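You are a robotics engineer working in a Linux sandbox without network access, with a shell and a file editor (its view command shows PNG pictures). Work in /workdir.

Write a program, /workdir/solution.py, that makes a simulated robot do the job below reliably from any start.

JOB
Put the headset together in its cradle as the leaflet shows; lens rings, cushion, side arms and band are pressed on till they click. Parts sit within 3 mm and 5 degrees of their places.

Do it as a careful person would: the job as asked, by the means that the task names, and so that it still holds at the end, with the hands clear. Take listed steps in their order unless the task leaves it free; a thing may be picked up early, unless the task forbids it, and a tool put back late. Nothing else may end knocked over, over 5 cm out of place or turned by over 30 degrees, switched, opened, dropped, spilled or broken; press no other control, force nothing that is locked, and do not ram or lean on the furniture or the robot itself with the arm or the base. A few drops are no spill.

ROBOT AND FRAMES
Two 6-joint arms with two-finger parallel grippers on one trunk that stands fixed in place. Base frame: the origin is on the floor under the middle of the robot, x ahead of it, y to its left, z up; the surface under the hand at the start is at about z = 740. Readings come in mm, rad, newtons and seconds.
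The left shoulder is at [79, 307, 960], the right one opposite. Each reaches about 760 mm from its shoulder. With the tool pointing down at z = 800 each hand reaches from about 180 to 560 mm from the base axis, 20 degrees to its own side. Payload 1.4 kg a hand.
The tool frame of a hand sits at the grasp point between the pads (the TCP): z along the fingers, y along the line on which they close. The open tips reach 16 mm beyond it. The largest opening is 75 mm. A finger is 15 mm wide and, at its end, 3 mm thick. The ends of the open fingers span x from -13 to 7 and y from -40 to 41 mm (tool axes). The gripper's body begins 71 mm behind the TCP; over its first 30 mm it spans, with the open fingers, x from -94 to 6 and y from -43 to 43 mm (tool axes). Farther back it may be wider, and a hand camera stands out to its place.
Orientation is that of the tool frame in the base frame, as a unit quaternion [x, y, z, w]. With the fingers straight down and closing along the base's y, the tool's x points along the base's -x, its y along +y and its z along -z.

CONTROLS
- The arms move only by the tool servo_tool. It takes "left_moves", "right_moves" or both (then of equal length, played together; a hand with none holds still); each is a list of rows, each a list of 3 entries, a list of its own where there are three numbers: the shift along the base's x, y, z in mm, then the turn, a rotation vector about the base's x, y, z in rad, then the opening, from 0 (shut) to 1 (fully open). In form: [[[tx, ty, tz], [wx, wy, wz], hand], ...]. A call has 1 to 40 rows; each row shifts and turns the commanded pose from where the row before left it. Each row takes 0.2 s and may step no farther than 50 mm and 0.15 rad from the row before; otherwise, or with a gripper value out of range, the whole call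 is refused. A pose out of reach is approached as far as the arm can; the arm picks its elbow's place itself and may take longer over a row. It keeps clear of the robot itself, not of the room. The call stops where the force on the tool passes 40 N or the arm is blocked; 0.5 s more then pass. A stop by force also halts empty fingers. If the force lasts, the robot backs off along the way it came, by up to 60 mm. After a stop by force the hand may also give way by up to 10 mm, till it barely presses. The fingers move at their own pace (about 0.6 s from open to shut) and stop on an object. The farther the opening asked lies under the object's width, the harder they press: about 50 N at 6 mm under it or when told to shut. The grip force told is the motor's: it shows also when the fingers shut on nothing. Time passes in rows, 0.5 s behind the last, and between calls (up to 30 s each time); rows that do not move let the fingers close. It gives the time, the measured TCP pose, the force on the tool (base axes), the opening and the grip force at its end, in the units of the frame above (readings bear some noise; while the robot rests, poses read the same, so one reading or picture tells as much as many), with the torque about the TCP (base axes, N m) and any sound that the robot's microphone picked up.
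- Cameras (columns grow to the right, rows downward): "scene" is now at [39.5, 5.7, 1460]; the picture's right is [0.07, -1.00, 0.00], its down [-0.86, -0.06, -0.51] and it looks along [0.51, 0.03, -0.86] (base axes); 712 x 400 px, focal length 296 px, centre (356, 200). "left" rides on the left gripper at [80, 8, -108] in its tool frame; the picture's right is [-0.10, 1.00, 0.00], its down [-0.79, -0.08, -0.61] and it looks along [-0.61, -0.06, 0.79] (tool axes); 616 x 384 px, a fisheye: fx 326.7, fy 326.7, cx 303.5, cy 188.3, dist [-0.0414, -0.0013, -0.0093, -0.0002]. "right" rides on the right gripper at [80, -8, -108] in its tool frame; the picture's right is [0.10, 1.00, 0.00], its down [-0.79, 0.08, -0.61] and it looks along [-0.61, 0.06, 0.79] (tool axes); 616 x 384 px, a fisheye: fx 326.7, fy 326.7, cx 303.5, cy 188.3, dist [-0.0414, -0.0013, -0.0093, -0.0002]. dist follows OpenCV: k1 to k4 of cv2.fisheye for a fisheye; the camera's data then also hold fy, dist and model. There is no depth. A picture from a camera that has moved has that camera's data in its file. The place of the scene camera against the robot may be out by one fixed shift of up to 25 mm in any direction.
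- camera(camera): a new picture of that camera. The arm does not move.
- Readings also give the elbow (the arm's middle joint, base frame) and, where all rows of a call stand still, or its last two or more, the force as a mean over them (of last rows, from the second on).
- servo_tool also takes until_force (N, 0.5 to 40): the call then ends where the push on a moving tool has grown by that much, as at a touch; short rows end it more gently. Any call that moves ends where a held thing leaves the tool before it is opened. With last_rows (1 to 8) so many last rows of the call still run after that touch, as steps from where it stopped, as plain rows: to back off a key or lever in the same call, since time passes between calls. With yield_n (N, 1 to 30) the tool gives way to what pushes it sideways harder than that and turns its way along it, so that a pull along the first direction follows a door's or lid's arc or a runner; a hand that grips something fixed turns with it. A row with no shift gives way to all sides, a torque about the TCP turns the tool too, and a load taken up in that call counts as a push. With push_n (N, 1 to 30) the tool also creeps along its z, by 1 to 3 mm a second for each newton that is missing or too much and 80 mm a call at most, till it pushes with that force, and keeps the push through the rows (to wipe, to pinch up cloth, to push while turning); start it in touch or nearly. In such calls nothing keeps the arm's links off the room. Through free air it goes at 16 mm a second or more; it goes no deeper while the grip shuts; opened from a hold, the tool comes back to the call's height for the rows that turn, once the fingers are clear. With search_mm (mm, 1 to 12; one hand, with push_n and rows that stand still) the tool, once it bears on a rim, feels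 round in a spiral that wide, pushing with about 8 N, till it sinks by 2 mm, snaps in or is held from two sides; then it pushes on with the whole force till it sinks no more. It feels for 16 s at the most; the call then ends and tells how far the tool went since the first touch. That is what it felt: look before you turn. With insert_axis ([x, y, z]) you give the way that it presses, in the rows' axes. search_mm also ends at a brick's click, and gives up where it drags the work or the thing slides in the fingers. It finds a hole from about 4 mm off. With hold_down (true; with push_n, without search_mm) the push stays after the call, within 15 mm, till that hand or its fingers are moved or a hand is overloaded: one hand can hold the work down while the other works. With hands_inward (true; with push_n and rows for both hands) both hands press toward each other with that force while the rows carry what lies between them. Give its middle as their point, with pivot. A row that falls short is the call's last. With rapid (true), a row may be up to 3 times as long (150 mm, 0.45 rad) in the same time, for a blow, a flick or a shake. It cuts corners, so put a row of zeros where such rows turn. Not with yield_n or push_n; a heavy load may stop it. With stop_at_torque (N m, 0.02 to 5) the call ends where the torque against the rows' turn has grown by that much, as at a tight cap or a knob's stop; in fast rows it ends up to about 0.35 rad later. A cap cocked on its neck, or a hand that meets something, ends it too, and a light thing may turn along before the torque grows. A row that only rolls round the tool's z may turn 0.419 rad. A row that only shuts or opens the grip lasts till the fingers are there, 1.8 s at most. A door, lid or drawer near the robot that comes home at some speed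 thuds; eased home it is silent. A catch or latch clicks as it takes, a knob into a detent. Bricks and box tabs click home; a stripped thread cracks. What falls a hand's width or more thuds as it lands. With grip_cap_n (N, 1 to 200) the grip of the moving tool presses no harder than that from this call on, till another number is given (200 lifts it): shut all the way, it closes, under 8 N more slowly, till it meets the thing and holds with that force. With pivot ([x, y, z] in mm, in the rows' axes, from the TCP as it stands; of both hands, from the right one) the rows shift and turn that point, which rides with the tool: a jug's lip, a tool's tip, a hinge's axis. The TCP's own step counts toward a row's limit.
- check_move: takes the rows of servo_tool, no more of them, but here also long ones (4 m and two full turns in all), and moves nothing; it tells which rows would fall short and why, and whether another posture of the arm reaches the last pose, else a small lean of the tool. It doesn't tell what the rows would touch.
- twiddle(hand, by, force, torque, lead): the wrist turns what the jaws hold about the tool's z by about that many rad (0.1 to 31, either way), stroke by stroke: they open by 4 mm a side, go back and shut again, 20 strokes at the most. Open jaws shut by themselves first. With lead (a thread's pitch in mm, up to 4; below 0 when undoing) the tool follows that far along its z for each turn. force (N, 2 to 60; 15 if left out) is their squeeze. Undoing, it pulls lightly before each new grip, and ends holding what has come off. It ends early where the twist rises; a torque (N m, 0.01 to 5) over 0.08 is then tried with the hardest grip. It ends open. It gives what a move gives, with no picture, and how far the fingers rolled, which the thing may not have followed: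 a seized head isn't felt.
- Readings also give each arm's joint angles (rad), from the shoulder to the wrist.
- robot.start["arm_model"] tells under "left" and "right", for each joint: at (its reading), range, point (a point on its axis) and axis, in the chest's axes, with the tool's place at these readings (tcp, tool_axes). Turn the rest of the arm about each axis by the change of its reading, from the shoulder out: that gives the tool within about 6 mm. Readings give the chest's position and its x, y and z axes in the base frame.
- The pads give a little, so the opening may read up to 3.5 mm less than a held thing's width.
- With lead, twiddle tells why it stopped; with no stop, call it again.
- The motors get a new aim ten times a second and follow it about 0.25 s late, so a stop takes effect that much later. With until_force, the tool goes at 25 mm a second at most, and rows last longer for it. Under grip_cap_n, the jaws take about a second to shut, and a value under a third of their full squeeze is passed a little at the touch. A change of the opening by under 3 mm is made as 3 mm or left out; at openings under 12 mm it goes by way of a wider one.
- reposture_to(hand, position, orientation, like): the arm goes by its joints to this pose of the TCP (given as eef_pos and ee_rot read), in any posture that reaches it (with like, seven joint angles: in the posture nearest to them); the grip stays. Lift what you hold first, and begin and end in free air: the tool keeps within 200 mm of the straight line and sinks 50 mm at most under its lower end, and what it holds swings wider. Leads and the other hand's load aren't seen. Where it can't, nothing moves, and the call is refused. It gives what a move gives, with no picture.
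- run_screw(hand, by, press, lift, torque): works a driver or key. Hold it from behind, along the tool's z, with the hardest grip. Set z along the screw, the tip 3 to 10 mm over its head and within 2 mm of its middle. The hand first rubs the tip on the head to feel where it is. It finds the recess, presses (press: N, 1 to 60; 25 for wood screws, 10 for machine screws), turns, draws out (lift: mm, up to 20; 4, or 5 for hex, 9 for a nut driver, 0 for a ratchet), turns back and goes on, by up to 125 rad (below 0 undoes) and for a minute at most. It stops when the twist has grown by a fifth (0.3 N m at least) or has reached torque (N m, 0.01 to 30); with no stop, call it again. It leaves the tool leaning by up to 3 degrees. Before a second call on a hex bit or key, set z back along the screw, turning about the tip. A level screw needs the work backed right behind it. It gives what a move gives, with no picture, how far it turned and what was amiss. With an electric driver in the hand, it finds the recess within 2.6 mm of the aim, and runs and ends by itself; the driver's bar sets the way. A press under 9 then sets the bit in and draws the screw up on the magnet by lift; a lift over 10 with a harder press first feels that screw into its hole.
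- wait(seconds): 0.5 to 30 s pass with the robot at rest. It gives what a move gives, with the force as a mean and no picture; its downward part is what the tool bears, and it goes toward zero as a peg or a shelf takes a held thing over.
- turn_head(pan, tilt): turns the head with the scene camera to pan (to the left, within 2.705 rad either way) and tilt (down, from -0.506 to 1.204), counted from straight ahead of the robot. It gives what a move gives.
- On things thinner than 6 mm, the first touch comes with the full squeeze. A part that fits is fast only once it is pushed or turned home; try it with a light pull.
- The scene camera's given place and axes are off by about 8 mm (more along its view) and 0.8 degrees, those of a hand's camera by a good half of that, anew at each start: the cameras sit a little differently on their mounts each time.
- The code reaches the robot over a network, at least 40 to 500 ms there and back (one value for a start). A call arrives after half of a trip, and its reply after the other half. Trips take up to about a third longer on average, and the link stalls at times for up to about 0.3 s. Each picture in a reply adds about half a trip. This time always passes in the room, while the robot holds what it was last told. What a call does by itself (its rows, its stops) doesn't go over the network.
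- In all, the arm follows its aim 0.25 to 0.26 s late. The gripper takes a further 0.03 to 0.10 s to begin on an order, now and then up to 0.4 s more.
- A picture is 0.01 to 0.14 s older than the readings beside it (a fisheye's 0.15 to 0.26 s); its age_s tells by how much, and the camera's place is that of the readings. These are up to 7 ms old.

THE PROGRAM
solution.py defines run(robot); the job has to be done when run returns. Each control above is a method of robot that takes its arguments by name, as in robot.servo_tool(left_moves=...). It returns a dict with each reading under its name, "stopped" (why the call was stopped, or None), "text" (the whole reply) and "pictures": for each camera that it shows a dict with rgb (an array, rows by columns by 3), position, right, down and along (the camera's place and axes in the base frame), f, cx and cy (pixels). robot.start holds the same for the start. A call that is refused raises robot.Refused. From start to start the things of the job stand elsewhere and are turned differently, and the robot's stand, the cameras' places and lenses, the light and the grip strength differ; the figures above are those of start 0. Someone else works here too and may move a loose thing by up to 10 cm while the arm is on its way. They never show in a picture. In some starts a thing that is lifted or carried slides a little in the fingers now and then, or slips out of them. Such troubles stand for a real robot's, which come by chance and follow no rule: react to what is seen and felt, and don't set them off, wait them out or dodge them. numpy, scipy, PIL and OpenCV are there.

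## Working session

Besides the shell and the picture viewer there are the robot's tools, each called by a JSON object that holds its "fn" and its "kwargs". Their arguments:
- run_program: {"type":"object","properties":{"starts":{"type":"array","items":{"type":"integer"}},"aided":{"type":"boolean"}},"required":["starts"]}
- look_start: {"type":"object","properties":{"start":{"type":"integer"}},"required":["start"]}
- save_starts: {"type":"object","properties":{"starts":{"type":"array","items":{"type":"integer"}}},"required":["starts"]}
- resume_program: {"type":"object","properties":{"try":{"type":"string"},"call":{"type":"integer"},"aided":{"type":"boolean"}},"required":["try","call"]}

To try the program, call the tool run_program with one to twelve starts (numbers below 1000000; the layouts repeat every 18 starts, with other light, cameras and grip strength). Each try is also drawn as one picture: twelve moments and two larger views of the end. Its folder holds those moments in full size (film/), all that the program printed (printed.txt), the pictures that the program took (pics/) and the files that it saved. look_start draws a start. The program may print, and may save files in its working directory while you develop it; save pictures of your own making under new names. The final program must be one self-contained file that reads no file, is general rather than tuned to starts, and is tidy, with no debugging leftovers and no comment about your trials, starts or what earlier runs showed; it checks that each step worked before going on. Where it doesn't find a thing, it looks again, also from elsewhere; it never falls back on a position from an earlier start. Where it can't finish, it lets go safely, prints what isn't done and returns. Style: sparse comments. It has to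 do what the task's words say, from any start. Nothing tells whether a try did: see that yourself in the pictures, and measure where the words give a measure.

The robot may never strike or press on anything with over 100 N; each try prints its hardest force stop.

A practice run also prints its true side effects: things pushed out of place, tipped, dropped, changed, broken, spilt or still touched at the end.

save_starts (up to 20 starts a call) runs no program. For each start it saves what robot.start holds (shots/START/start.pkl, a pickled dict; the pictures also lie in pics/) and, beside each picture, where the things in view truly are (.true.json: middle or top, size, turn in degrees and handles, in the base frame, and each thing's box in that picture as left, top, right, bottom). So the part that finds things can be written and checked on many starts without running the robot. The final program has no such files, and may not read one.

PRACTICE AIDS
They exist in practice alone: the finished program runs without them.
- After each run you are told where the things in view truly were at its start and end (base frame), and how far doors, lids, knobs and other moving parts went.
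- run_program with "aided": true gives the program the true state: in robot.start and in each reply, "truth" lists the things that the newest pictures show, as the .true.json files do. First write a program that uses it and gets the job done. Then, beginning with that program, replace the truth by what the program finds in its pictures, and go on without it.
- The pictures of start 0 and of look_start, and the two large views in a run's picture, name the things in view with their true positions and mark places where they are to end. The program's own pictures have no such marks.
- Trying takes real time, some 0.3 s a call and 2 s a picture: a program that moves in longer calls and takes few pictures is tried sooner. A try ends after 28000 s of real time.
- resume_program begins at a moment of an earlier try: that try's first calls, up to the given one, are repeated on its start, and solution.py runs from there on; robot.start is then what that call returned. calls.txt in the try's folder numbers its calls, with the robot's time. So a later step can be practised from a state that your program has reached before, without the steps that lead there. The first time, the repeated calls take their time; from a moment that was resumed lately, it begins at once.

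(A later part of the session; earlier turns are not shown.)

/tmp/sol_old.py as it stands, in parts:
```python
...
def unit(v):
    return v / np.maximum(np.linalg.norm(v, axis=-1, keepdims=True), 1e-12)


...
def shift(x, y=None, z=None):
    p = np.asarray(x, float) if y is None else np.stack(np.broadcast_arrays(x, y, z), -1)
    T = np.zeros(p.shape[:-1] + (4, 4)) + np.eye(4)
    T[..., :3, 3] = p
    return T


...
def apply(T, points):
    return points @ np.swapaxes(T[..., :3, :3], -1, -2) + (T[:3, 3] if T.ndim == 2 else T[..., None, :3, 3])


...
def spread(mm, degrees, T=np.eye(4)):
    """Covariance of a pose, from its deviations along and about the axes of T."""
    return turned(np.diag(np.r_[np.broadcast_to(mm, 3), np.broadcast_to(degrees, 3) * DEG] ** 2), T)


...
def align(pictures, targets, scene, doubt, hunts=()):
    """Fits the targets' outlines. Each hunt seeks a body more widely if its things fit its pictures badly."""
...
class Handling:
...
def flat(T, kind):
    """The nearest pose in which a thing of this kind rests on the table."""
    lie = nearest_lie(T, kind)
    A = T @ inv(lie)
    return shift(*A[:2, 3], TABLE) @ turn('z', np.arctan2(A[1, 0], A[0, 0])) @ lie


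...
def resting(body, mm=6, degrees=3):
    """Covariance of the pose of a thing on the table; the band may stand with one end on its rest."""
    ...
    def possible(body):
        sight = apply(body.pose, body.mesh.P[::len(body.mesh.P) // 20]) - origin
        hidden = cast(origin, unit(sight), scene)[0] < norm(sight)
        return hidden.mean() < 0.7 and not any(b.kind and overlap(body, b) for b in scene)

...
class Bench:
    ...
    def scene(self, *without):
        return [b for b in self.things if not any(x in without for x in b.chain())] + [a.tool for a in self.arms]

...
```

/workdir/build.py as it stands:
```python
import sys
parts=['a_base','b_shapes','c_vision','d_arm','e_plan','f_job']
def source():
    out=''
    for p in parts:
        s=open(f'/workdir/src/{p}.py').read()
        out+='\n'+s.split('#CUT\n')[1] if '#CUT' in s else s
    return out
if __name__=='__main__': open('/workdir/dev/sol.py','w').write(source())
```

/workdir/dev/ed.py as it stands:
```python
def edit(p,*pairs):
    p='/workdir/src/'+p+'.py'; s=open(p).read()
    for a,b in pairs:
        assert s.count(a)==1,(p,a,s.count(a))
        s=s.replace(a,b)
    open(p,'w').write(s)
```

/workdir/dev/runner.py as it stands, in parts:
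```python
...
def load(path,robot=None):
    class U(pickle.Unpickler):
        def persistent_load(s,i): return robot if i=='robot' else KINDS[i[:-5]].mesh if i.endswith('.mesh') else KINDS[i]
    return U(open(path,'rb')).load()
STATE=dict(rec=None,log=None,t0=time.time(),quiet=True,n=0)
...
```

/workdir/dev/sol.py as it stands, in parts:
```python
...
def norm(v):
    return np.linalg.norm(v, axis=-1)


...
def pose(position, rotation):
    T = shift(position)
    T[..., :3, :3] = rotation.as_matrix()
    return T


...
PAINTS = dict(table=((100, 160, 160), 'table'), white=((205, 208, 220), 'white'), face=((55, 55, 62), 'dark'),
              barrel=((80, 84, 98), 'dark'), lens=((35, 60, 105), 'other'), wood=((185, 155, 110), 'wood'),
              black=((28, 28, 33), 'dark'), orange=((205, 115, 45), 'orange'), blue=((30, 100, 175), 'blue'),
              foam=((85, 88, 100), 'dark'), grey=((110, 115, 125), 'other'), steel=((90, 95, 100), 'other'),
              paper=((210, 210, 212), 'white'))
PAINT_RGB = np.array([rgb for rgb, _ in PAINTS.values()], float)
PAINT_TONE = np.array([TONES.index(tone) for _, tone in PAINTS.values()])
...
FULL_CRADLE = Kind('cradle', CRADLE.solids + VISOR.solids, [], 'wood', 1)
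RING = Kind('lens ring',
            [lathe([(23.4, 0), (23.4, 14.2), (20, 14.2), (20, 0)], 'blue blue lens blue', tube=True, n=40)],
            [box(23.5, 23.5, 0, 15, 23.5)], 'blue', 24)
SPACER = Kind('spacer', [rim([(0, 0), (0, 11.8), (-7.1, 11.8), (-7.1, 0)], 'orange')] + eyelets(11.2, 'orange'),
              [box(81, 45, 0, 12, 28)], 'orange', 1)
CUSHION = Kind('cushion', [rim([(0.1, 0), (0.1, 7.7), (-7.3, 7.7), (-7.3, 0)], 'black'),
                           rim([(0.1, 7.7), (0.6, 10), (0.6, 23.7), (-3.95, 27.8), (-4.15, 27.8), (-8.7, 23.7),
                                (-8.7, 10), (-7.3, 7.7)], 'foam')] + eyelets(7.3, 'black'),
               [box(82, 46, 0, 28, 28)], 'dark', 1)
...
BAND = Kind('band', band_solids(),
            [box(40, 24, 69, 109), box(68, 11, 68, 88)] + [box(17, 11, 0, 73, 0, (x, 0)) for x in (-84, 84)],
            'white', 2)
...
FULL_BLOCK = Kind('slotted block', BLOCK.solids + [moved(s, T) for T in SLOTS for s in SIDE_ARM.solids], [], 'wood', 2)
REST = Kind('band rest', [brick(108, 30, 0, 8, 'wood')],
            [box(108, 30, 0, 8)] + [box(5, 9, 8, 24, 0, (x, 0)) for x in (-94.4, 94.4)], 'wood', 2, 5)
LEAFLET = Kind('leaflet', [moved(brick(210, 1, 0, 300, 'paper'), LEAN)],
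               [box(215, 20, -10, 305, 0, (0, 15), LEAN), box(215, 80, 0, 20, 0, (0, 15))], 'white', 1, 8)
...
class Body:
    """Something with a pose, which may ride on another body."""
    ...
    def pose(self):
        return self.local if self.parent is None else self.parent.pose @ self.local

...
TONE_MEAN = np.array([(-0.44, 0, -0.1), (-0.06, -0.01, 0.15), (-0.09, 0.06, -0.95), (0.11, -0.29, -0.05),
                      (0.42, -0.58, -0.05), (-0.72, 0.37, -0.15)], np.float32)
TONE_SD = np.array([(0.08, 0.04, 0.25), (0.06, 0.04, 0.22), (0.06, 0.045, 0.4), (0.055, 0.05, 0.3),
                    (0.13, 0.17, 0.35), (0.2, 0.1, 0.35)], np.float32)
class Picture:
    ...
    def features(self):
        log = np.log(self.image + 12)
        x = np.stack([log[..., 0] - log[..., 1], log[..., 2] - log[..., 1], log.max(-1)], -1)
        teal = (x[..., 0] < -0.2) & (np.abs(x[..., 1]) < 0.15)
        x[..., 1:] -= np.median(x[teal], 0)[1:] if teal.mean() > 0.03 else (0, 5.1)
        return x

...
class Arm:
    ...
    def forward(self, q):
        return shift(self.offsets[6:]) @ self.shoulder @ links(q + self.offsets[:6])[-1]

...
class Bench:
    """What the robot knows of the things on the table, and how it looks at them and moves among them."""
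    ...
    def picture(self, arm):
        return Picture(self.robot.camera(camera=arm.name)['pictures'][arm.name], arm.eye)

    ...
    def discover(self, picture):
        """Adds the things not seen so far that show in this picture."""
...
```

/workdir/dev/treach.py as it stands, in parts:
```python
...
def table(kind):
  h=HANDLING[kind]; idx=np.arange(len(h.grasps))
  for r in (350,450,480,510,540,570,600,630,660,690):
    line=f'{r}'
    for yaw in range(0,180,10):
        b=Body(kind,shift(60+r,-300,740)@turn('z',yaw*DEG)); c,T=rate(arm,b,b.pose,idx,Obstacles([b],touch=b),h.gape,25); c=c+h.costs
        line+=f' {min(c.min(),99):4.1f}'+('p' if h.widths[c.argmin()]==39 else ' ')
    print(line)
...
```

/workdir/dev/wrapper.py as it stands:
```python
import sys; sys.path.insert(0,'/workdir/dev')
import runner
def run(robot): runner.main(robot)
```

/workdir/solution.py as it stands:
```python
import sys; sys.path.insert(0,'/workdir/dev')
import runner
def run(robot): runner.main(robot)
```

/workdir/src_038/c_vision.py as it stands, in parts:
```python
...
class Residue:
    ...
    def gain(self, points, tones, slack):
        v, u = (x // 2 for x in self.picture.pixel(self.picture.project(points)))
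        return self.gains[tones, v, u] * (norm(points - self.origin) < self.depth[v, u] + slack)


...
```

```bash
cd /workdir && cat > /tmp/c4.py <<'E'
import sys; sys.path.insert(0,'/workdir/dev')
from sol import *
import pickle
np.set_printoptions(precision=2,suppress=True,linewidth=200)
L=pickle.load(open('/tmp/lab0.pkl','rb'))+pickle.load(open('/tmp/lab1.pkl','rb'))
def tints(image):
    log=np.log(image+12); return np.stack([log[...,0]-log[...,1],log[...,2]-log[...,1],log.max(-1)],-1)
def old(im):
    x=tints(im); teal=(x[...,0]<-0.2)&(np.abs(x[...,1])<0.15)
    x[...,1:]-=np.median(x[teal],0)[1:] if teal.mean()>0.03 else (0,5.1); return x
def new(im):
    x=tints(im); teal=(x[...,0]+x[...,1]<-0.22)&(np.abs(x[...,1]-0.07)<0.22)&(x[...,2]>4.5)
    return tints(im*(np.float32(PAINT_RGB[0])/(np.median(im[teal],0) if teal.mean()>0.02 else (94,154,166))))-(0,0,5.15)
def maps(x,M,S): return 1/(1+((((x[None]-M[:,None,None])/S[:,None,None])**2).sum(-1)/8)**3)
names=list(PAINTS)
M2=TONE_MEAN.copy(); M2[:,0]+=0.015
for title,fn,M in (('old',old,TONE_MEAN),('new',new,M2)):
    S=defaultdict(list)
    for run,cam,im,lab in L:
        x=fn(im.astype(np.float32)); mp=maps(x,M,TONE_SD)
        for l in list(range(len(names)))+[20]:
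            m=cv2.erode((lab==l).astype(np.uint8),np.ones((3,3)) if cam!='scene' else np.ones((2,2)))>0
            if m.sum()>15:
                t=2 if l==20 else PAINT_TONE[l]
                if t<6: S[cam=='scene','finger' if l==20 else names[l]].append(np.r_[np.median(x[m],0),mp[t][m].mean(),np.delete(mp,t,0).max(0)[m].mean()])
    print(title)
    for k in sorted(S):
        A=np.array(S[k]); print(' ',k,len(A),np.median(A[:,:3],0),1.48*np.median(np.abs(A[:,:3]-np.median(A[:,:3],0)),0),np.percentile(A[:,3],[1,5,25,50]),'%.2f other %.2f'%(A[:,3].mean(),A[:,4].mean()))
E
python3 /tmp/c4.py
```

```text
old
  (False, 'barrel') 8 [-0.11  0.14 -0.61] [0.06 0.07 0.23] [0.28 0.34 0.5  0.75] 0.70 other 0.19
  (False, 'black') 121 [-0.13  0.06 -1.45] [0.09 0.02 0.3 ] [0.02 0.06 0.34 0.51] 0.51 other 0.09
  (False, 'blue') 143 [-0.86  0.44 -0.21] [0.15 0.03 0.4 ] [0.14 0.24 0.7  0.91] 0.80 other 0.03
  (False, 'face') 191 [-0.07  0.06 -0.96] [0.04 0.03 0.27] [0.3  0.57 0.78 0.91] 0.85 other 0.10
  (False, 'finger') 263 [-0.13  0.   -1.06] [0.05 0.01 0.22] [0.21 0.32 0.67 0.79] 0.74 other 0.12
  (False, 'foam') 228 [-0.11  0.08 -0.67] [0.04 0.01 0.23] [0.15 0.21 0.85 0.92] 0.84 other 0.18
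  (False, 'orange') 176 [ 0.46 -0.66 -0.22] [0.04 0.1  0.38] [0.02 0.28 0.69 0.81] 0.76 other 0.02
  (False, 'paper') 250 [-0.03 -0.06  0.25] [0.03 0.01 0.11] [0.04 0.09 0.77 0.81] 0.75 other 0.21
  (False, 'table') 245 [-0.45 -0.    0.01] [0.04 0.   0.02] [0.02 0.64 0.96 0.98] 0.93 other 0.12
  (False, 'white') 251 [-0.07 -0.    0.06] [0.04 0.02 0.2 ] [0.06 0.15 0.75 0.84] 0.78 other 0.43
  (False, 'wood') 225 [ 0.1  -0.3  -0.04] [0.03 0.01 0.12] [0.16 0.44 0.85 0.9 ] 0.85 other 0.40
  (True, 'face') 50 [-0.05  0.05 -0.89] [0.04 0.01 0.04] [0.84 0.88 0.92 0.94] 0.93 other 0.10
  (True, 'foam') 50 [-0.13  0.07 -0.76] [0.04 0.01 0.08] [0.68 0.75 0.84 0.91] 0.88 other 0.18
  (True, 'orange') 49 [ 0.35 -0.49 -0.25] [0.04 0.07 0.11] [0.58 0.7  0.8  0.83] 0.82 other 0.18
  (True, 'paper') 50 [-0.03 -0.06  0.26] [0.04 0.01 0.08] [0.71 0.76 0.82 0.85] 0.84 other 0.19
  (True, 'table') 50 [-0.45 -0.   -0.  ] [0.03 0.   0.02] [0.84 0.93 0.97 0.98] 0.97 other 0.13
  (True, 'white') 50 [-0.05 -0.    0.17] [0.03 0.01 0.09] [0.79 0.84 0.89 0.92] 0.91 other 0.35
  (True, 'wood') 50 [ 0.11 -0.29 -0.  ] [0.03 0.01 0.07] [0.82 0.85 0.88 0.9 ] 0.90 other 0.41
new
  (False, 'barrel') 8 [-0.12  0.15 -0.62] [0.04 0.07 0.22] [0.29 0.35 0.51 0.66] 0.68 other 0.18
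  (False, 'black') 121 [-0.11  0.07 -1.48] [0.08 0.03 0.26] [0.02 0.05 0.34 0.51] 0.52 other 0.05
  (False, 'blue') 143 [-0.85  0.45 -0.24] [0.14 0.03 0.4 ] [0.14 0.22 0.72 0.92] 0.80 other 0.03
  (False, 'face') 191 [-0.04  0.07 -1.02] [0.02 0.02 0.22] [0.24 0.53 0.79 0.93] 0.85 other 0.06
  (False, 'finger') 263 [-0.1   0.01 -1.13] [0.04 0.01 0.18] [0.32 0.46 0.71 0.83] 0.79 other 0.07
  (False, 'foam') 228 [-0.09  0.09 -0.73] [0.03 0.01 0.22] [0.47 0.72 0.88 0.94] 0.91 other 0.17
  (False, 'orange') 176 [ 0.5  -0.65 -0.22] [0.04 0.1  0.38] [0.02 0.3  0.71 0.84] 0.77 other 0.02
  (False, 'paper') 250 [-0.   -0.06  0.27] [0.02 0.01 0.1 ] [0.49 0.59 0.75 0.8 ] 0.78 other 0.22
  (False, 'table') 245 [-0.43 -0.   -0.  ] [0.01 0.   0.01] [0.89 0.93 0.97 0.98] 0.98 other 0.12
  (False, 'white') 251 [-0.04 -0.   -0.01] [0.03 0.01 0.16] [0.45 0.65 0.77 0.84] 0.83 other 0.48
  (False, 'wood') 225 [ 0.14 -0.3   0.02] [0.02 0.01 0.11] [0.24 0.62 0.88 0.92] 0.89 other 0.45
  (True, 'face') 50 [-0.04  0.06 -0.89] [0.01 0.01 0.04] [0.91 0.92 0.93 0.94] 0.94 other 0.10
  (True, 'foam') 50 [-0.11  0.07 -0.77] [0.02 0.01 0.08] [0.7  0.75 0.84 0.9 ] 0.88 other 0.17
  (True, 'orange') 49 [ 0.38 -0.49 -0.2 ] [0.08 0.07 0.11] [0.58 0.72 0.8  0.86] 0.84 other 0.19
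  (True, 'paper') 50 [-0.01 -0.06  0.31] [0.02 0.01 0.1 ] [0.54 0.64 0.78 0.85] 0.81 other 0.19
  (True, 'table') 50 [-0.44 -0.   -0.  ] [0.01 0.   0.03] [0.85 0.93 0.97 0.98] 0.97 other 0.13
  (True, 'white') 50 [-0.03 -0.    0.17] [0.01 0.01 0.1 ] [0.76 0.84 0.89 0.92] 0.91 other 0.36
  (True, 'wood') 50 [ 0.13 -0.29  0.08] [0.02 0.01 0.03] [0.85 0.86 0.89 0.9 ] 0.90 other 0.41
```

```bash
cd /workdir && python3 - <<'E'
import sys; sys.path.insert(0,'/workdir/dev'); from ed import edit
edit('c_vision',
('''# Mean and deviation of each tone in log red/green, log blue/green and log brightness against the table.
TONE_MEAN = np.array([(-0.44, 0, -0.1), (-0.06, -0.01, 0.15), (-0.09, 0.06, -0.95), (0.11, -0.29, -0.05),
                      (0.42, -0.58, -0.05), (-0.72, 0.37, -0.15)], np.float32)
''','''# Mean and deviation of each tone's tints in a balanced picture.
TONE_MEAN = np.array([(-0.43, 0, 5.05), (-0.04, -0.01, 5.28), (-0.07, 0.06, 4.18), (0.13, -0.29, 5.13),
                      (0.45, -0.58, 5.1), (-0.72, 0.38, 5)], np.float32)
'''),
('''class Picture:
''','''def tints(image):
    """Log red/green, log blue/green and log brightness."""
    log = np.log(image + 12)
    return np.stack([log[..., 0] - log[..., 1], log[..., 2] - log[..., 1], log.max(-1)], -1)


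def balanced(image):
    """Takes the colour cast and the exposure out of a picture, by the colour of the table in it."""
    red, blue, light = np.moveaxis(tints(image), -1, 0)
    teal = (red + blue < -0.22) & (np.abs(blue - 0.07) < 0.22) & (light > 4.5)
    return image * np.float32(PAINT_RGB[0] / (np.median(image[teal], 0) if teal.mean() > 0.02 else (94, 154, 166)))


class Picture:
'''),
('''    def features(self):
        log = np.log(self.image + 12)
        x = np.stack([log[..., 0] - log[..., 1], log[..., 2] - log[..., 1], log.max(-1)], -1)
        teal = (x[..., 0] < -0.2) & (np.abs(x[..., 1]) < 0.15)
        x[..., 1:] -= np.median(x[teal], 0)[1:] if teal.mean() > 0.03 else (0, 5.1)
        return x

''',''),
('self.features()[None]','tints(balanced(self.image))[None]'))
E
cp dev/sol.py /tmp/sol_old.py; python3 build.py
cat > dev/tcast.py <<'E'
# tcast.py old|new part: head-picture survey under added colour casts
import sys,glob,pickle,json; sys.path.insert(0,'/workdir/dev')
if sys.argv[1]=='old':
    import importlib.util; sp=importlib.util.spec_from_file_location('sol','/tmp/sol_old.py'); m=importlib.util.module_from_spec(sp); sys.modules['sol']=m; sp.loader.exec_module(m)
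from runner import *
STATE['log']=open('/dev/null','w'); Bench.seen=lambda *a:None
runs=sorted(glob.glob('/workdir/runs/03[48]_start*'))[int(sys.argv[2])::2]
GAINS=[(1,1,1),(0.86,1,1.12),(1.15,1,0.88),(0.75,0.75,0.75),(1.25,1.25,1.25),(0.95,1.05,0.95),(1.05,0.95,1.05)]
tot=np.zeros(len(GAINS),int)
for run in runs:
    ref=load(sorted(glob.glob(run+'/st/*.pkl'))[0])[0]; line=run[14:]
    for gi,g in enumerate(GAINS):
        job=load(sorted(glob.glob(run+'/st/*.pkl'))[0])[0]
        job.things=[]; job.unseen=[FULL_CRADLE,LEAFLET,SPACER,CUSHION,BAND,FULL_BLOCK,REST,RING,RING]
        for a in job.arms: a.tool.pose=a.forward(a.park)
        data=json.load(open(run+'/pics/005_scene.json')); data['rgb']=np.clip(cv2.imread(run+'/pics/005_scene.png')[...,::-1]*np.array(g),0,255).astype(np.uint8)
        given=pose(data['position'],Rotation.from_matrix(np.c_[data['right'],data['down'],data['along']]))
        job.discover(Picture(data,Body(None,np.eye(4),Body(None,given))))
        wrong=[b.kind.name for b in job.things if min([norm(b.middle-r.middle) for r in ref.things if r.kind is b.kind]+[999])>45]
        bad=[k.name for k in job.unseen]+['!'+w for w in wrong]; tot[gi]+=len(bad)
        line+=' |'+','.join(x[:5] for x in bad)
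    print(line,flush=True)
print(sys.argv[1],tot)
E
time (OMP_NUM_THREADS=1 python3 dev/tcast.py old 0 > /tmp/o0 & OMP_NUM_THREADS=1 python3 dev/tcast.py new 0 > /tmp/n0; wait); cat /tmp/o0 /tmp/n0
```

```text
034_start79 | |leafl,slott | | | |cradl,leafl,cushi,band,slott,band  |
034_start81 | | |cradl,slott,band  | | | |
034_start83 | |cradl,leafl,cushi,band,slott,band ,!lens |leafl | | | |cradl,leafl,cushi,band,slott,band ,lens 
034_start85 | |leafl,cushi,band,slott,band  |leafl,band  | | |cradl,leafl,cushi,band,slott,band  |
034_start87 | |cradl,leafl,space,cushi,band,slott,band  | | | |leafl,cushi,band,slott |cradl,leafl,cushi,band,slott,band 
034_start89 | |cradl,leafl,space,cushi,band,slott,band  | | | |leafl,cushi,band,slott |cradl,leafl,cushi,band,slott,band 
038_start100 | |cradl,leafl,cushi,band,slott,band  | | | |cradl,leafl,cushi,band,slott,band  |cradl,leafl,cushi,band,slott,band 
038_start102 | | |cradl,leafl,band,slott,band  | | | |leafl,band 
038_start92 | |cradl,leafl,cushi,band,slott,band  |leafl | | |leafl |cradl,leafl,cushi,band,slott,band 
038_start94 | |band,slott | | | |leafl,band,slott |slott
038_start96 | |cradl,leafl,cushi,band,slott,band  |leafl | | |leafl |cradl,leafl,cushi,band,slott,band 
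038_start98 | |cushi,band,slott |leafl,band  | | |leafl,cushi,band,slott,band  |
old [ 0 51 15  0  0 36 40]
034_start79 | | | | | | |
034_start81 | | | | | | |
034_start83 | |band | | | | |cradl,leafl,cushi,band,slott,band 
034_start85 | | | | | | |
034_start87 | |band | | |band | |cradl,leafl,cushi,band,slott,band 
034_start89 | |leafl,band | | |leafl,band | |cradl,cushi,band,slott,band 
038_start100 | | | | | | |cushi,band,slott,band 
038_start102 | | | | | | |cradl,leafl,band,slott,band 
038_start92 | | | | | | |
038_start94 | | | | | | |
038_start96 | | | | | | |cradl,leafl,band,slott
038_start98 | | | | | | |
new [ 0  4  0  0  3  0 30]
real	8m3.387s
user	14m44.017s
sys	0m1.279s
```

```bash
cd /workdir && python3 - <<'E'
import sys; sys.path.insert(0,'/workdir/dev'); from ed import edit
edit('c_vision',
('''    teal = (red + blue < -0.22) &''','''    teal = (red + blue < -0.19) &'''),
('''    return image * np.float32(PAINT_RGB[0] / (np.median(image[teal], 0) if teal.mean() > 0.02 else (94, 154, 166)))
''','''    gain = np.float32(PAINT_RGB[0] / (np.median(image[teal], 0) if teal.mean() > 0.02 else (94, 154, 166)))
    return np.minimum(image * gain, 255 * gain.min())
'''))
E
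python3 build.py; sed -i 's/^GAINS=.*/GAINS=[(0.86,1,1.12),(1.25,1.25,1.25),(1.03,0.97,1.03)]/' dev/tcast.py
time (OMP_NUM_THREADS=1 python3 dev/tcast.py new 1 > /tmp/o0 & OMP_NUM_THREADS=1 python3 dev/tcast.py new 0 > /tmp/n0; wait); cat /tmp/o0 /tmp/n0
```

```text
034_start80 | | |
034_start82 | | |
034_start84 | | |
034_start86 | | |
034_start88 | |!lens |
034_start90 |!lens |!lens |!lens
038_start101 | | |
038_start91 | | |
038_start93 | | |
038_start95 | | |
038_start97 | | |
038_start99 | |!lens |
new [1 3 1]
034_start79 | | |
034_start81 | | |
034_start83 | | |
034_start85 | | |
034_start87 | | |
034_start89 | | |
038_start100 | | |
038_start102 | | |
038_start92 | | |
038_start94 | | |
038_start96 | | |
038_start98 | | |
new [0 0 0]
real	3m15.183s
user	6m20.020s
sys	0m0.615s
```

```bash
cd /workdir && grep "find lens" runs/034_start90/notes.txt | head -8; grep -m12 "find lens" runs/038_start99/notes.txt; cat > /tmp/t9.py <<'E'
import sys,glob,pickle,json; sys.path.insert(0,'/workdir/dev')
from runner import *
STATE['log']=sys.stdout; Bench.seen=lambda *a:None
for run,g in (('034_start90',1),('038_start99',1.25),('034_start88',1.25)):
    run='/workdir/runs/'+run
    job=load(sorted(glob.glob(run+'/st/*.pkl'))[0])[0]; print(run,[b.middle for b in job.things if b.kind is RING])
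    job.things=[b for b in job.things if b.kind is not RING]; job.unseen=[RING,RING]
    for a in job.arms: a.tool.pose=a.forward(a.park)
    data=json.load(open(run+'/pics/005_scene.json')); data['rgb']=np.clip(cv2.imread(run+'/pics/005_scene.png')[...,::-1]*np.array(g),0,255).astype(np.uint8)
    given=pose(data['position'],Rotation.from_matrix(np.c_[data['right'],data['down'],data['along']]))
    job.discover(Picture(data,Body(None,job.head_error,Body(None,given))))
E
python3 /tmp/t9.py
```

```text
[4]    find lens ring 0.72 0.75 23 [ 383.4 -191.7  742.5]
[4]    find lens ring 0.72 0.62 22 [ 382.6 -197.2  739.1]
[4]    find lens ring 0.60 0.78 19 [ 600.5 -228.2  742.2]
[4]    find lens ring 0.60 0.75 8 [ 589.4 -214.9  709. ]
[4]    find lens ring 0.59 0.46 28 [ 627.3 -230.6  732.1]
[4]    find lens ring 0.59 0.89 19 [ 619.5 -236.   712.5]
[4]    find lens ring 0.72 0.75 23 [ 383.4 -191.7  742.5]
[4]    find lens ring 0.72 0.62 22 [ 382.6 -197.2  739.1]
[4]    find lens ring 0.69 0.69 26 [500.9 -10.8 740.7]
[4]    find lens ring 0.69 0.76 26 [499.1 -13.2 739.8]
[4]    find lens ring 0.69 0.86 28 [ 620.7 -136.   740.2]
[4]    find lens ring 0.69 0.87 30 [ 622.3 -138.1  736.5]
[4]    find lens ring 0.63 0.48 29 [ 649.2 -150.1  736.7]
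[4]    find lens ring 0.63 0.84 28 [ 641.2 -145.9  712.8]
[4]    find lens ring 0.69 0.69 26 [500.9 -10.8 740.7]
[4]    find lens ring 0.69 0.76 26 [499.1 -13.2 739.8]
[4]    find lens ring 0.63 0.24 25 [ 650.1 -151.6  740.5]
[4]    find lens ring 0.63 0.94 15 [ 641.  -146.7  711.8]
[4]    find lens ring 0.59 0.17 24 [529.4 -25.2 738. ]
[4]    find lens ring 0.59 0.73 26 [515.5 -18.7 715.4]
/workdir/runs/034_start90 [array([ 619.5, -236. ,  747.1]), array([ 606.5, -231.1,  747.1])]
[0]    find lens ring 0.72 0.79 24 [ 386. -198.  742.]
[0]    find lens ring 0.72 0.83 24 [ 385.6 -198.3  739.8]
[0]    find lens ring 0.58 0.81 19 [ 608.6 -235.5  741.1]
[0]    find lens ring 0.58 0.87 8 [ 598.5 -221.9  709.4]
[0]    find lens ring 0.55 0.36 27 [ 642.7 -228.9  739.2]
[0]    find lens ring 0.55 0.90 19 [ 632.1 -238.7  728.9]
[0]    find lens ring 0.58 0.81 19 [ 608.6 -235.5  741.1]
[0]    find lens ring 0.58 0.87 8 [ 598.5 -221.9  709.4]
[0]    find lens ring 0.55 0.36 27 [ 642.7 -228.9  739.2]
[0]    find lens ring 0.55 0.90 19 [ 632.1 -238.7  728.9]
[0]    find lens ring 0.54 0.41 30 [ 398.6 -230.   733. ]
[0]    find lens ring 0.54 0.11 7 [ 405.  -214.6  732.1]
/workdir/runs/038_start99 [array([ 617.7, -136.6,  747.1]), array([ 641. , -146.7,  747.1])]
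[0]    find lens ring 0.69 0.85 33 [ 617.7 -136.   740.4]
[0]    find lens ring 0.69 0.82 33 [ 621.4 -137.6  734.4]
[0]    find lens ring 0.69 0.63 30 [498.3 -17.8 741.7]
[0]    find lens ring 0.69 0.80 30 [496.9 -17.2 739.5]
[0]    find lens ring 0.62 0.48 33 [ 649.1 -148.2  737. ]
[0]    find lens ring 0.62 0.84 32 [ 638.8 -146.   712.7]
[0]    find lens ring 0.69 0.63 30 [498.3 -17.8 741.7]
[0]    find lens ring 0.69 0.80 30 [496.9 -17.2 739.5]
[0]    find lens ring 0.62 0.19 28 [ 650.2 -149.2  741.4]
[0]    find lens ring 0.62 0.55 11 [ 637.7 -143.7  713.5]
[0]    find lens ring 0.58 0.47 28 [533.6 -26.2 750. ]
[0]    find lens ring 0.58 0.72 29 [517.2 -19.8 708.2]
/workdir/runs/034_start88 [array([533.7, -74.1, 747.1]), array([530.6, -72.6, 747.1])]
[0]    find lens ring 0.71 0.93 30 [533.5 -74.4 740.7]
[0]    find lens ring 0.71 0.97 30 [532.5 -74.4 740.7]
[0]    find lens ring 0.68 0.83 23 [341.2  -5.5 740. ]
[0]    find lens ring 0.68 0.91 22 [341.3  -6.8 737.1]
[0]    find lens ring 0.57 0.24 27 [564.2 -94.5 745.6]
[0]    find lens ring 0.57 0.87 30 [550.7 -79.4 712.8]
[0]    find lens ring 0.68 0.83 23 [341.2  -5.5 740. ]
[0]    find lens ring 0.68 0.91 22 [341.3  -6.8 737.1]
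[0]    find lens ring 0.57 0.30 27 [564.  -94.4 745.1]
[0]    find lens ring 0.57 0.57 19 [550.7 -86.4 710.9]
[0]    find lens ring 0.52 0.34 23 [372.1 -29.8 743.9]
[0]    find lens ring 0.52 0.64 22 [356.  -13.2 712.5]
```

```bash
cd /workdir && cp dev/sol.py /tmp/sol_old.py && grep -n "def find(" -A32 src/f_job.py | grep -n "note\|best" ; grep -n "def discover" -A22 src/f_job.py; grep -n "def refind" -A20 src/f_job.py
```

```text
2:51-    """The pose at which a thing of this kind best explains the picture, or None."""
3:52-    best, origin = (1. if kind is RING else 1.25, None), picture.eye.pose[:3, 3]
22:71-            note('   find', kind.name, round(merit, 2), round(share, 2), int(count), body.pose[:3, 3])
23:72-            if count > 10 and merit + share > best[0]:
24:73-                best = merit + share, body.pose
25:74-    return best[1]
29:78-    """The pose, at any tilt, at which a thing best explains several pictures, and the share of its edges found."""
167:    def discover(self, picture):
168-        """Adds the things not seen so far that show in this picture."""
169-        found = []
170-        for kind in list(self.unseen):
171-            T = find(picture, kind, EVERYWHERE, self.scene(), spread([4, 4, 8], [0.7, 0.7, 4]))
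172-            if T is not None:
173-                self.unseen.remove(kind)
174-                body = Body({FULL_BLOCK: BLOCK, FULL_CRADLE: CRADLE}.get(kind, kind), T)
175-                found.append(body)
176-                self.things.append(body)
177-                if kind is FULL_CRADLE:
178-                    self.cradle, self.visor = body, Body(VISOR, np.eye(4), body)
179-                    self.things.append(self.visor)
180-                if kind is FULL_BLOCK:
181-                    self.things += [Body(SIDE_ARM, slot, body) for slot in SLOTS]
182-        for body in found:
183-            body.pose = flat(body.pose, body.kind)
184-        return found
185-
186-    def survey(self):
187-        for picture in self.head_pictures():
188-            doubt = {b: resting(b, 15, 5) for b in self.discover(picture)}
189-            fit = align([picture], self.things, self.scene(), {picture.eye: spread(14, 0.8), **doubt})
319:    def refind(self, picture, part, spots):
320-        """Looks for a part, or the block that it stands in, and moves it to where it shows."""
321-        if part.parent is self.visor:
322-            part.ride(None)
323-        body = part.parent or part
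324-        kind = body.kind
325-        if body is not part:
326-            riders = [moved(s, b.local) for b in self.things if b.parent is body for s in b.kind.solids]
327-            kind = Kind(kind.name, kind.solids + riders, [], kind.tone, 1)
328-        T = find(picture, kind, spots, self.scene(body), spread([3, 3, 4], [1.5, 1.5, 4]), nearest_lie(body.pose, kind))
329-        if T is not None:
330-            note('  refound', kind.name, T[:3, 3] - body.pose[:3, 3])
331-            if kind is RING and T[:3, 2] @ body.pose[:3, 2] < 0:
332-                T = T @ kind.flip
333-            body.pose = flat(T, kind)
334-        return T is not None
335-
336-    def inspect(self, part, arm, distances=(220, 270), radius=130):
337-        self.park(self.other(arm))
338-        if not self.view(arm, apply(part.pose, part.mesh.P[::len(part.mesh.P) // 12]), distances, without=part):
339-            return False
```

```bash
cd /workdir && python3 - <<'E'
import sys; sys.path.insert(0,'/workdir/dev'); from ed import edit
edit('f_job',
('''def tumbled(body):''','''def grounded(T, kind, picture):
    """The pose on the table in which a thing shows in the picture where it does at pose T."""
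    middle, rest = (apply(X, kind.mesh.middle) for X in (T, flat(T, kind)))
    ray = unit(middle - picture.eye.pose[:3, 3])
    return flat(shift(ray * (rest[2] - middle[2]) / min(ray[2], -0.3)) @ T, kind)


def tumbled(body):'''),
('''            if count > 10 and merit + share > best[0]:
''','''            if count > 10 and merit + share > best[0] and possible(Body(kind, grounded(body.pose, kind, picture))):
'''),
('''.get(kind, kind), T)''','''.get(kind, kind), grounded(T, kind, picture))'''),
('''        for body in found:
            body.pose = flat(body.pose, body.kind)
        return found''','''        return found'''),
('''            body.pose = flat(T, kind)
        return T is not None''','''            body.pose = grounded(T, kind, picture)
        return T is not None'''))
E
python3 build.py
cat > dev/tsv.py <<'E'
# tsv.py old|new: head survey on logged pictures against the true places
import sys,glob,pickle,json; sys.path.insert(0,'/workdir/dev')
if sys.argv[1]=='old':
    import importlib.util; sp=importlib.util.spec_from_file_location('sol','/tmp/sol_old.py'); m=importlib.util.module_from_spec(sp); sys.modules['sol']=m; sp.loader.exec_module(m)
from runner import *
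STATE['log']=open('/dev/null','w'); Bench.seen=lambda *a:None
W=pickle.load(open('/workdir/dev/worlds.pkl','rb'))
runs=sorted(sum([glob.glob(f'/workdir/runs/{p}_start*') for p in ('029','034','038','039')],[]))
base=sorted(glob.glob('/workdir/runs/038_start91/st/*.pkl'))[0]; E=defaultdict(list)
for run in runs:
    n=int(run.split('start')[1])%18; job=load(base)[0]
    job.things=[]; job.unseen=[FULL_CRADLE,LEAFLET,SPACER,CUSHION,BAND,FULL_BLOCK,REST,RING,RING]
    for a in job.arms: a.tool.pose=a.forward(a.park)
    data=json.load(open(run+'/pics/005_scene.json')); data['rgb']=cv2.imread(run+'/pics/005_scene.png')[...,::-1]
    given=pose(data['position'],Rotation.from_matrix(np.c_[data['right'],data['down'],data['along']]))
    picture=Picture(data,Body(None,np.eye(4),Body(None,given)))
    doubt={b:resting(b,15,5) for b in job.discover(picture)}
    align([picture],job.things,job.scene(),{picture.eye:spread(14,0.8),**doubt})
    vis=[T for name,T in W[n] if name in('visor','cradle')][0]; off=job.cradle.pose[:2,3]-vis[:2,3]; E['off'].append(norm(off)); line=''
    for name,T in W[n]:
        if name in ('lens ring','spacer','cushion','band','slotted block'):
            d=min([norm(b.pose[:2,3]-off-T[:2,3]) for b in job.things if b.kind.name==name]+[999]); E[name].append(d)
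            if d>22: line+=f' {name} {d:.0f}'
    if line or job.unseen: print(run[14:],[k.name for k in job.unseen],line,flush=True)
print(sys.argv[1],{k:np.percentile(v,[50,90,100]).round() for k,v in E.items()})
E
time (OMP_NUM_THREADS=1 python3 dev/tsv.py old > /tmp/o0 2>&1 & OMP_NUM_THREADS=1 python3 dev/tsv.py new > /tmp/n0 2>&1; wait); cat /tmp/o0 /tmp/n0
```

```text
029_start75 ['slotted block']  slotted block 999
034_start88 []  lens ring 200
038_start99 []  lens ring 173
old {'off': array([14., 24., 30.]), 'spacer': array([1., 3., 5.]), 'lens ring': array([  4.,  10., 200.]), 'cushion': array([ 3.,  5., 10.]), 'band': array([ 3.,  8., 16.]), 'slotted block': array([  2.,   4., 999.])}
029_start75 ['slotted block']  slotted block 999
new {'off': array([14., 23., 33.]), 'spacer': array([1., 3., 5.]), 'lens ring': array([ 4., 10., 15.]), 'cushion': array([ 3.,  6., 10.]), 'band': array([ 3.,  8., 16.]), 'slotted block': array([  2.,   4., 999.])}
real	5m2.071s
user	9m32.053s
sys	0m1.259s
```

```bash
cd /workdir && cp dev/wrapper.py solution.py && cat dev/sm.py
```

```text
# sm.py RUNPREFIX : one line per step
import sys,glob,re
for d in sorted(glob.glob(f'/workdir/runs/{sys.argv[1]}*'),key=lambda d:int(re.findall(r'start(\d+)',d)[0])):
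    out=[]
    for l in open(d+'/notes.txt'):
        m=re.match(r'\[(\d+)\] +(.*)',l)
        if not m: 
            if 'Error' in l: out.append(l.strip()[:80])
            continue
        n,t=m.groups()
        if k:=re.match(r'(lens|spac|cush|side|band)[a-z ]* (l|r)(?:eft|ight) (\S+) (\d+) (\S+) (direct)?',t): out.append(f"|{n} {k[1][:2]}{k[2].upper()}{k[4]}{'' if float(k[5])==0 else 'k'}{'' if k[6] else '~'}")
        elif t.startswith('heard'): out.append(t[6:].replace('snap','s'))
        elif t.startswith('DROP'): out.append('DROP'+re.sub(r'\.\d*','',re.search(r'\[.*\]',t)[0]).replace('  ',' '))
        elif t.startswith('FOUND'): out.append('F'+re.sub(r' +',' ',re.sub(r'(\d\d)\.\d*',r'\1',t[6:])))
        elif t.startswith('-- again'): out.append('a')
        elif t.startswith('TROUBLE'): out.append(f'<{n} {t[8:]}>')
        elif t.startswith('!!'): out.append('!'+('f' if 'force' in t else 'b' if 'blocked' in t else 'r' if 'reach' in t else 'd'))
        elif k:=re.match(r'refound .*\[(.*)\]',t):
            v=[float(x) for x in k[1].split()]
            if (v[0]**2+v[1]**2)**.5>22: out.append(f'moved{(v[0]**2+v[1]**2)**.5:.0f}')
        elif k:=re.match(r'seen .*\[(.*)\]$',t):
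            v=[abs(float(x)) for x in k[1].split()]
            if max(v[:3])>7 or max(v[3:])>7: out.append(f'slid{max(v[:3]):.0f}mm/{max(v[3:]):.0f}d@{n}')
        elif t.startswith('end '): out.append(f'END{n}')
    print(d.split('start')[1]+':',' '.join(out))
```

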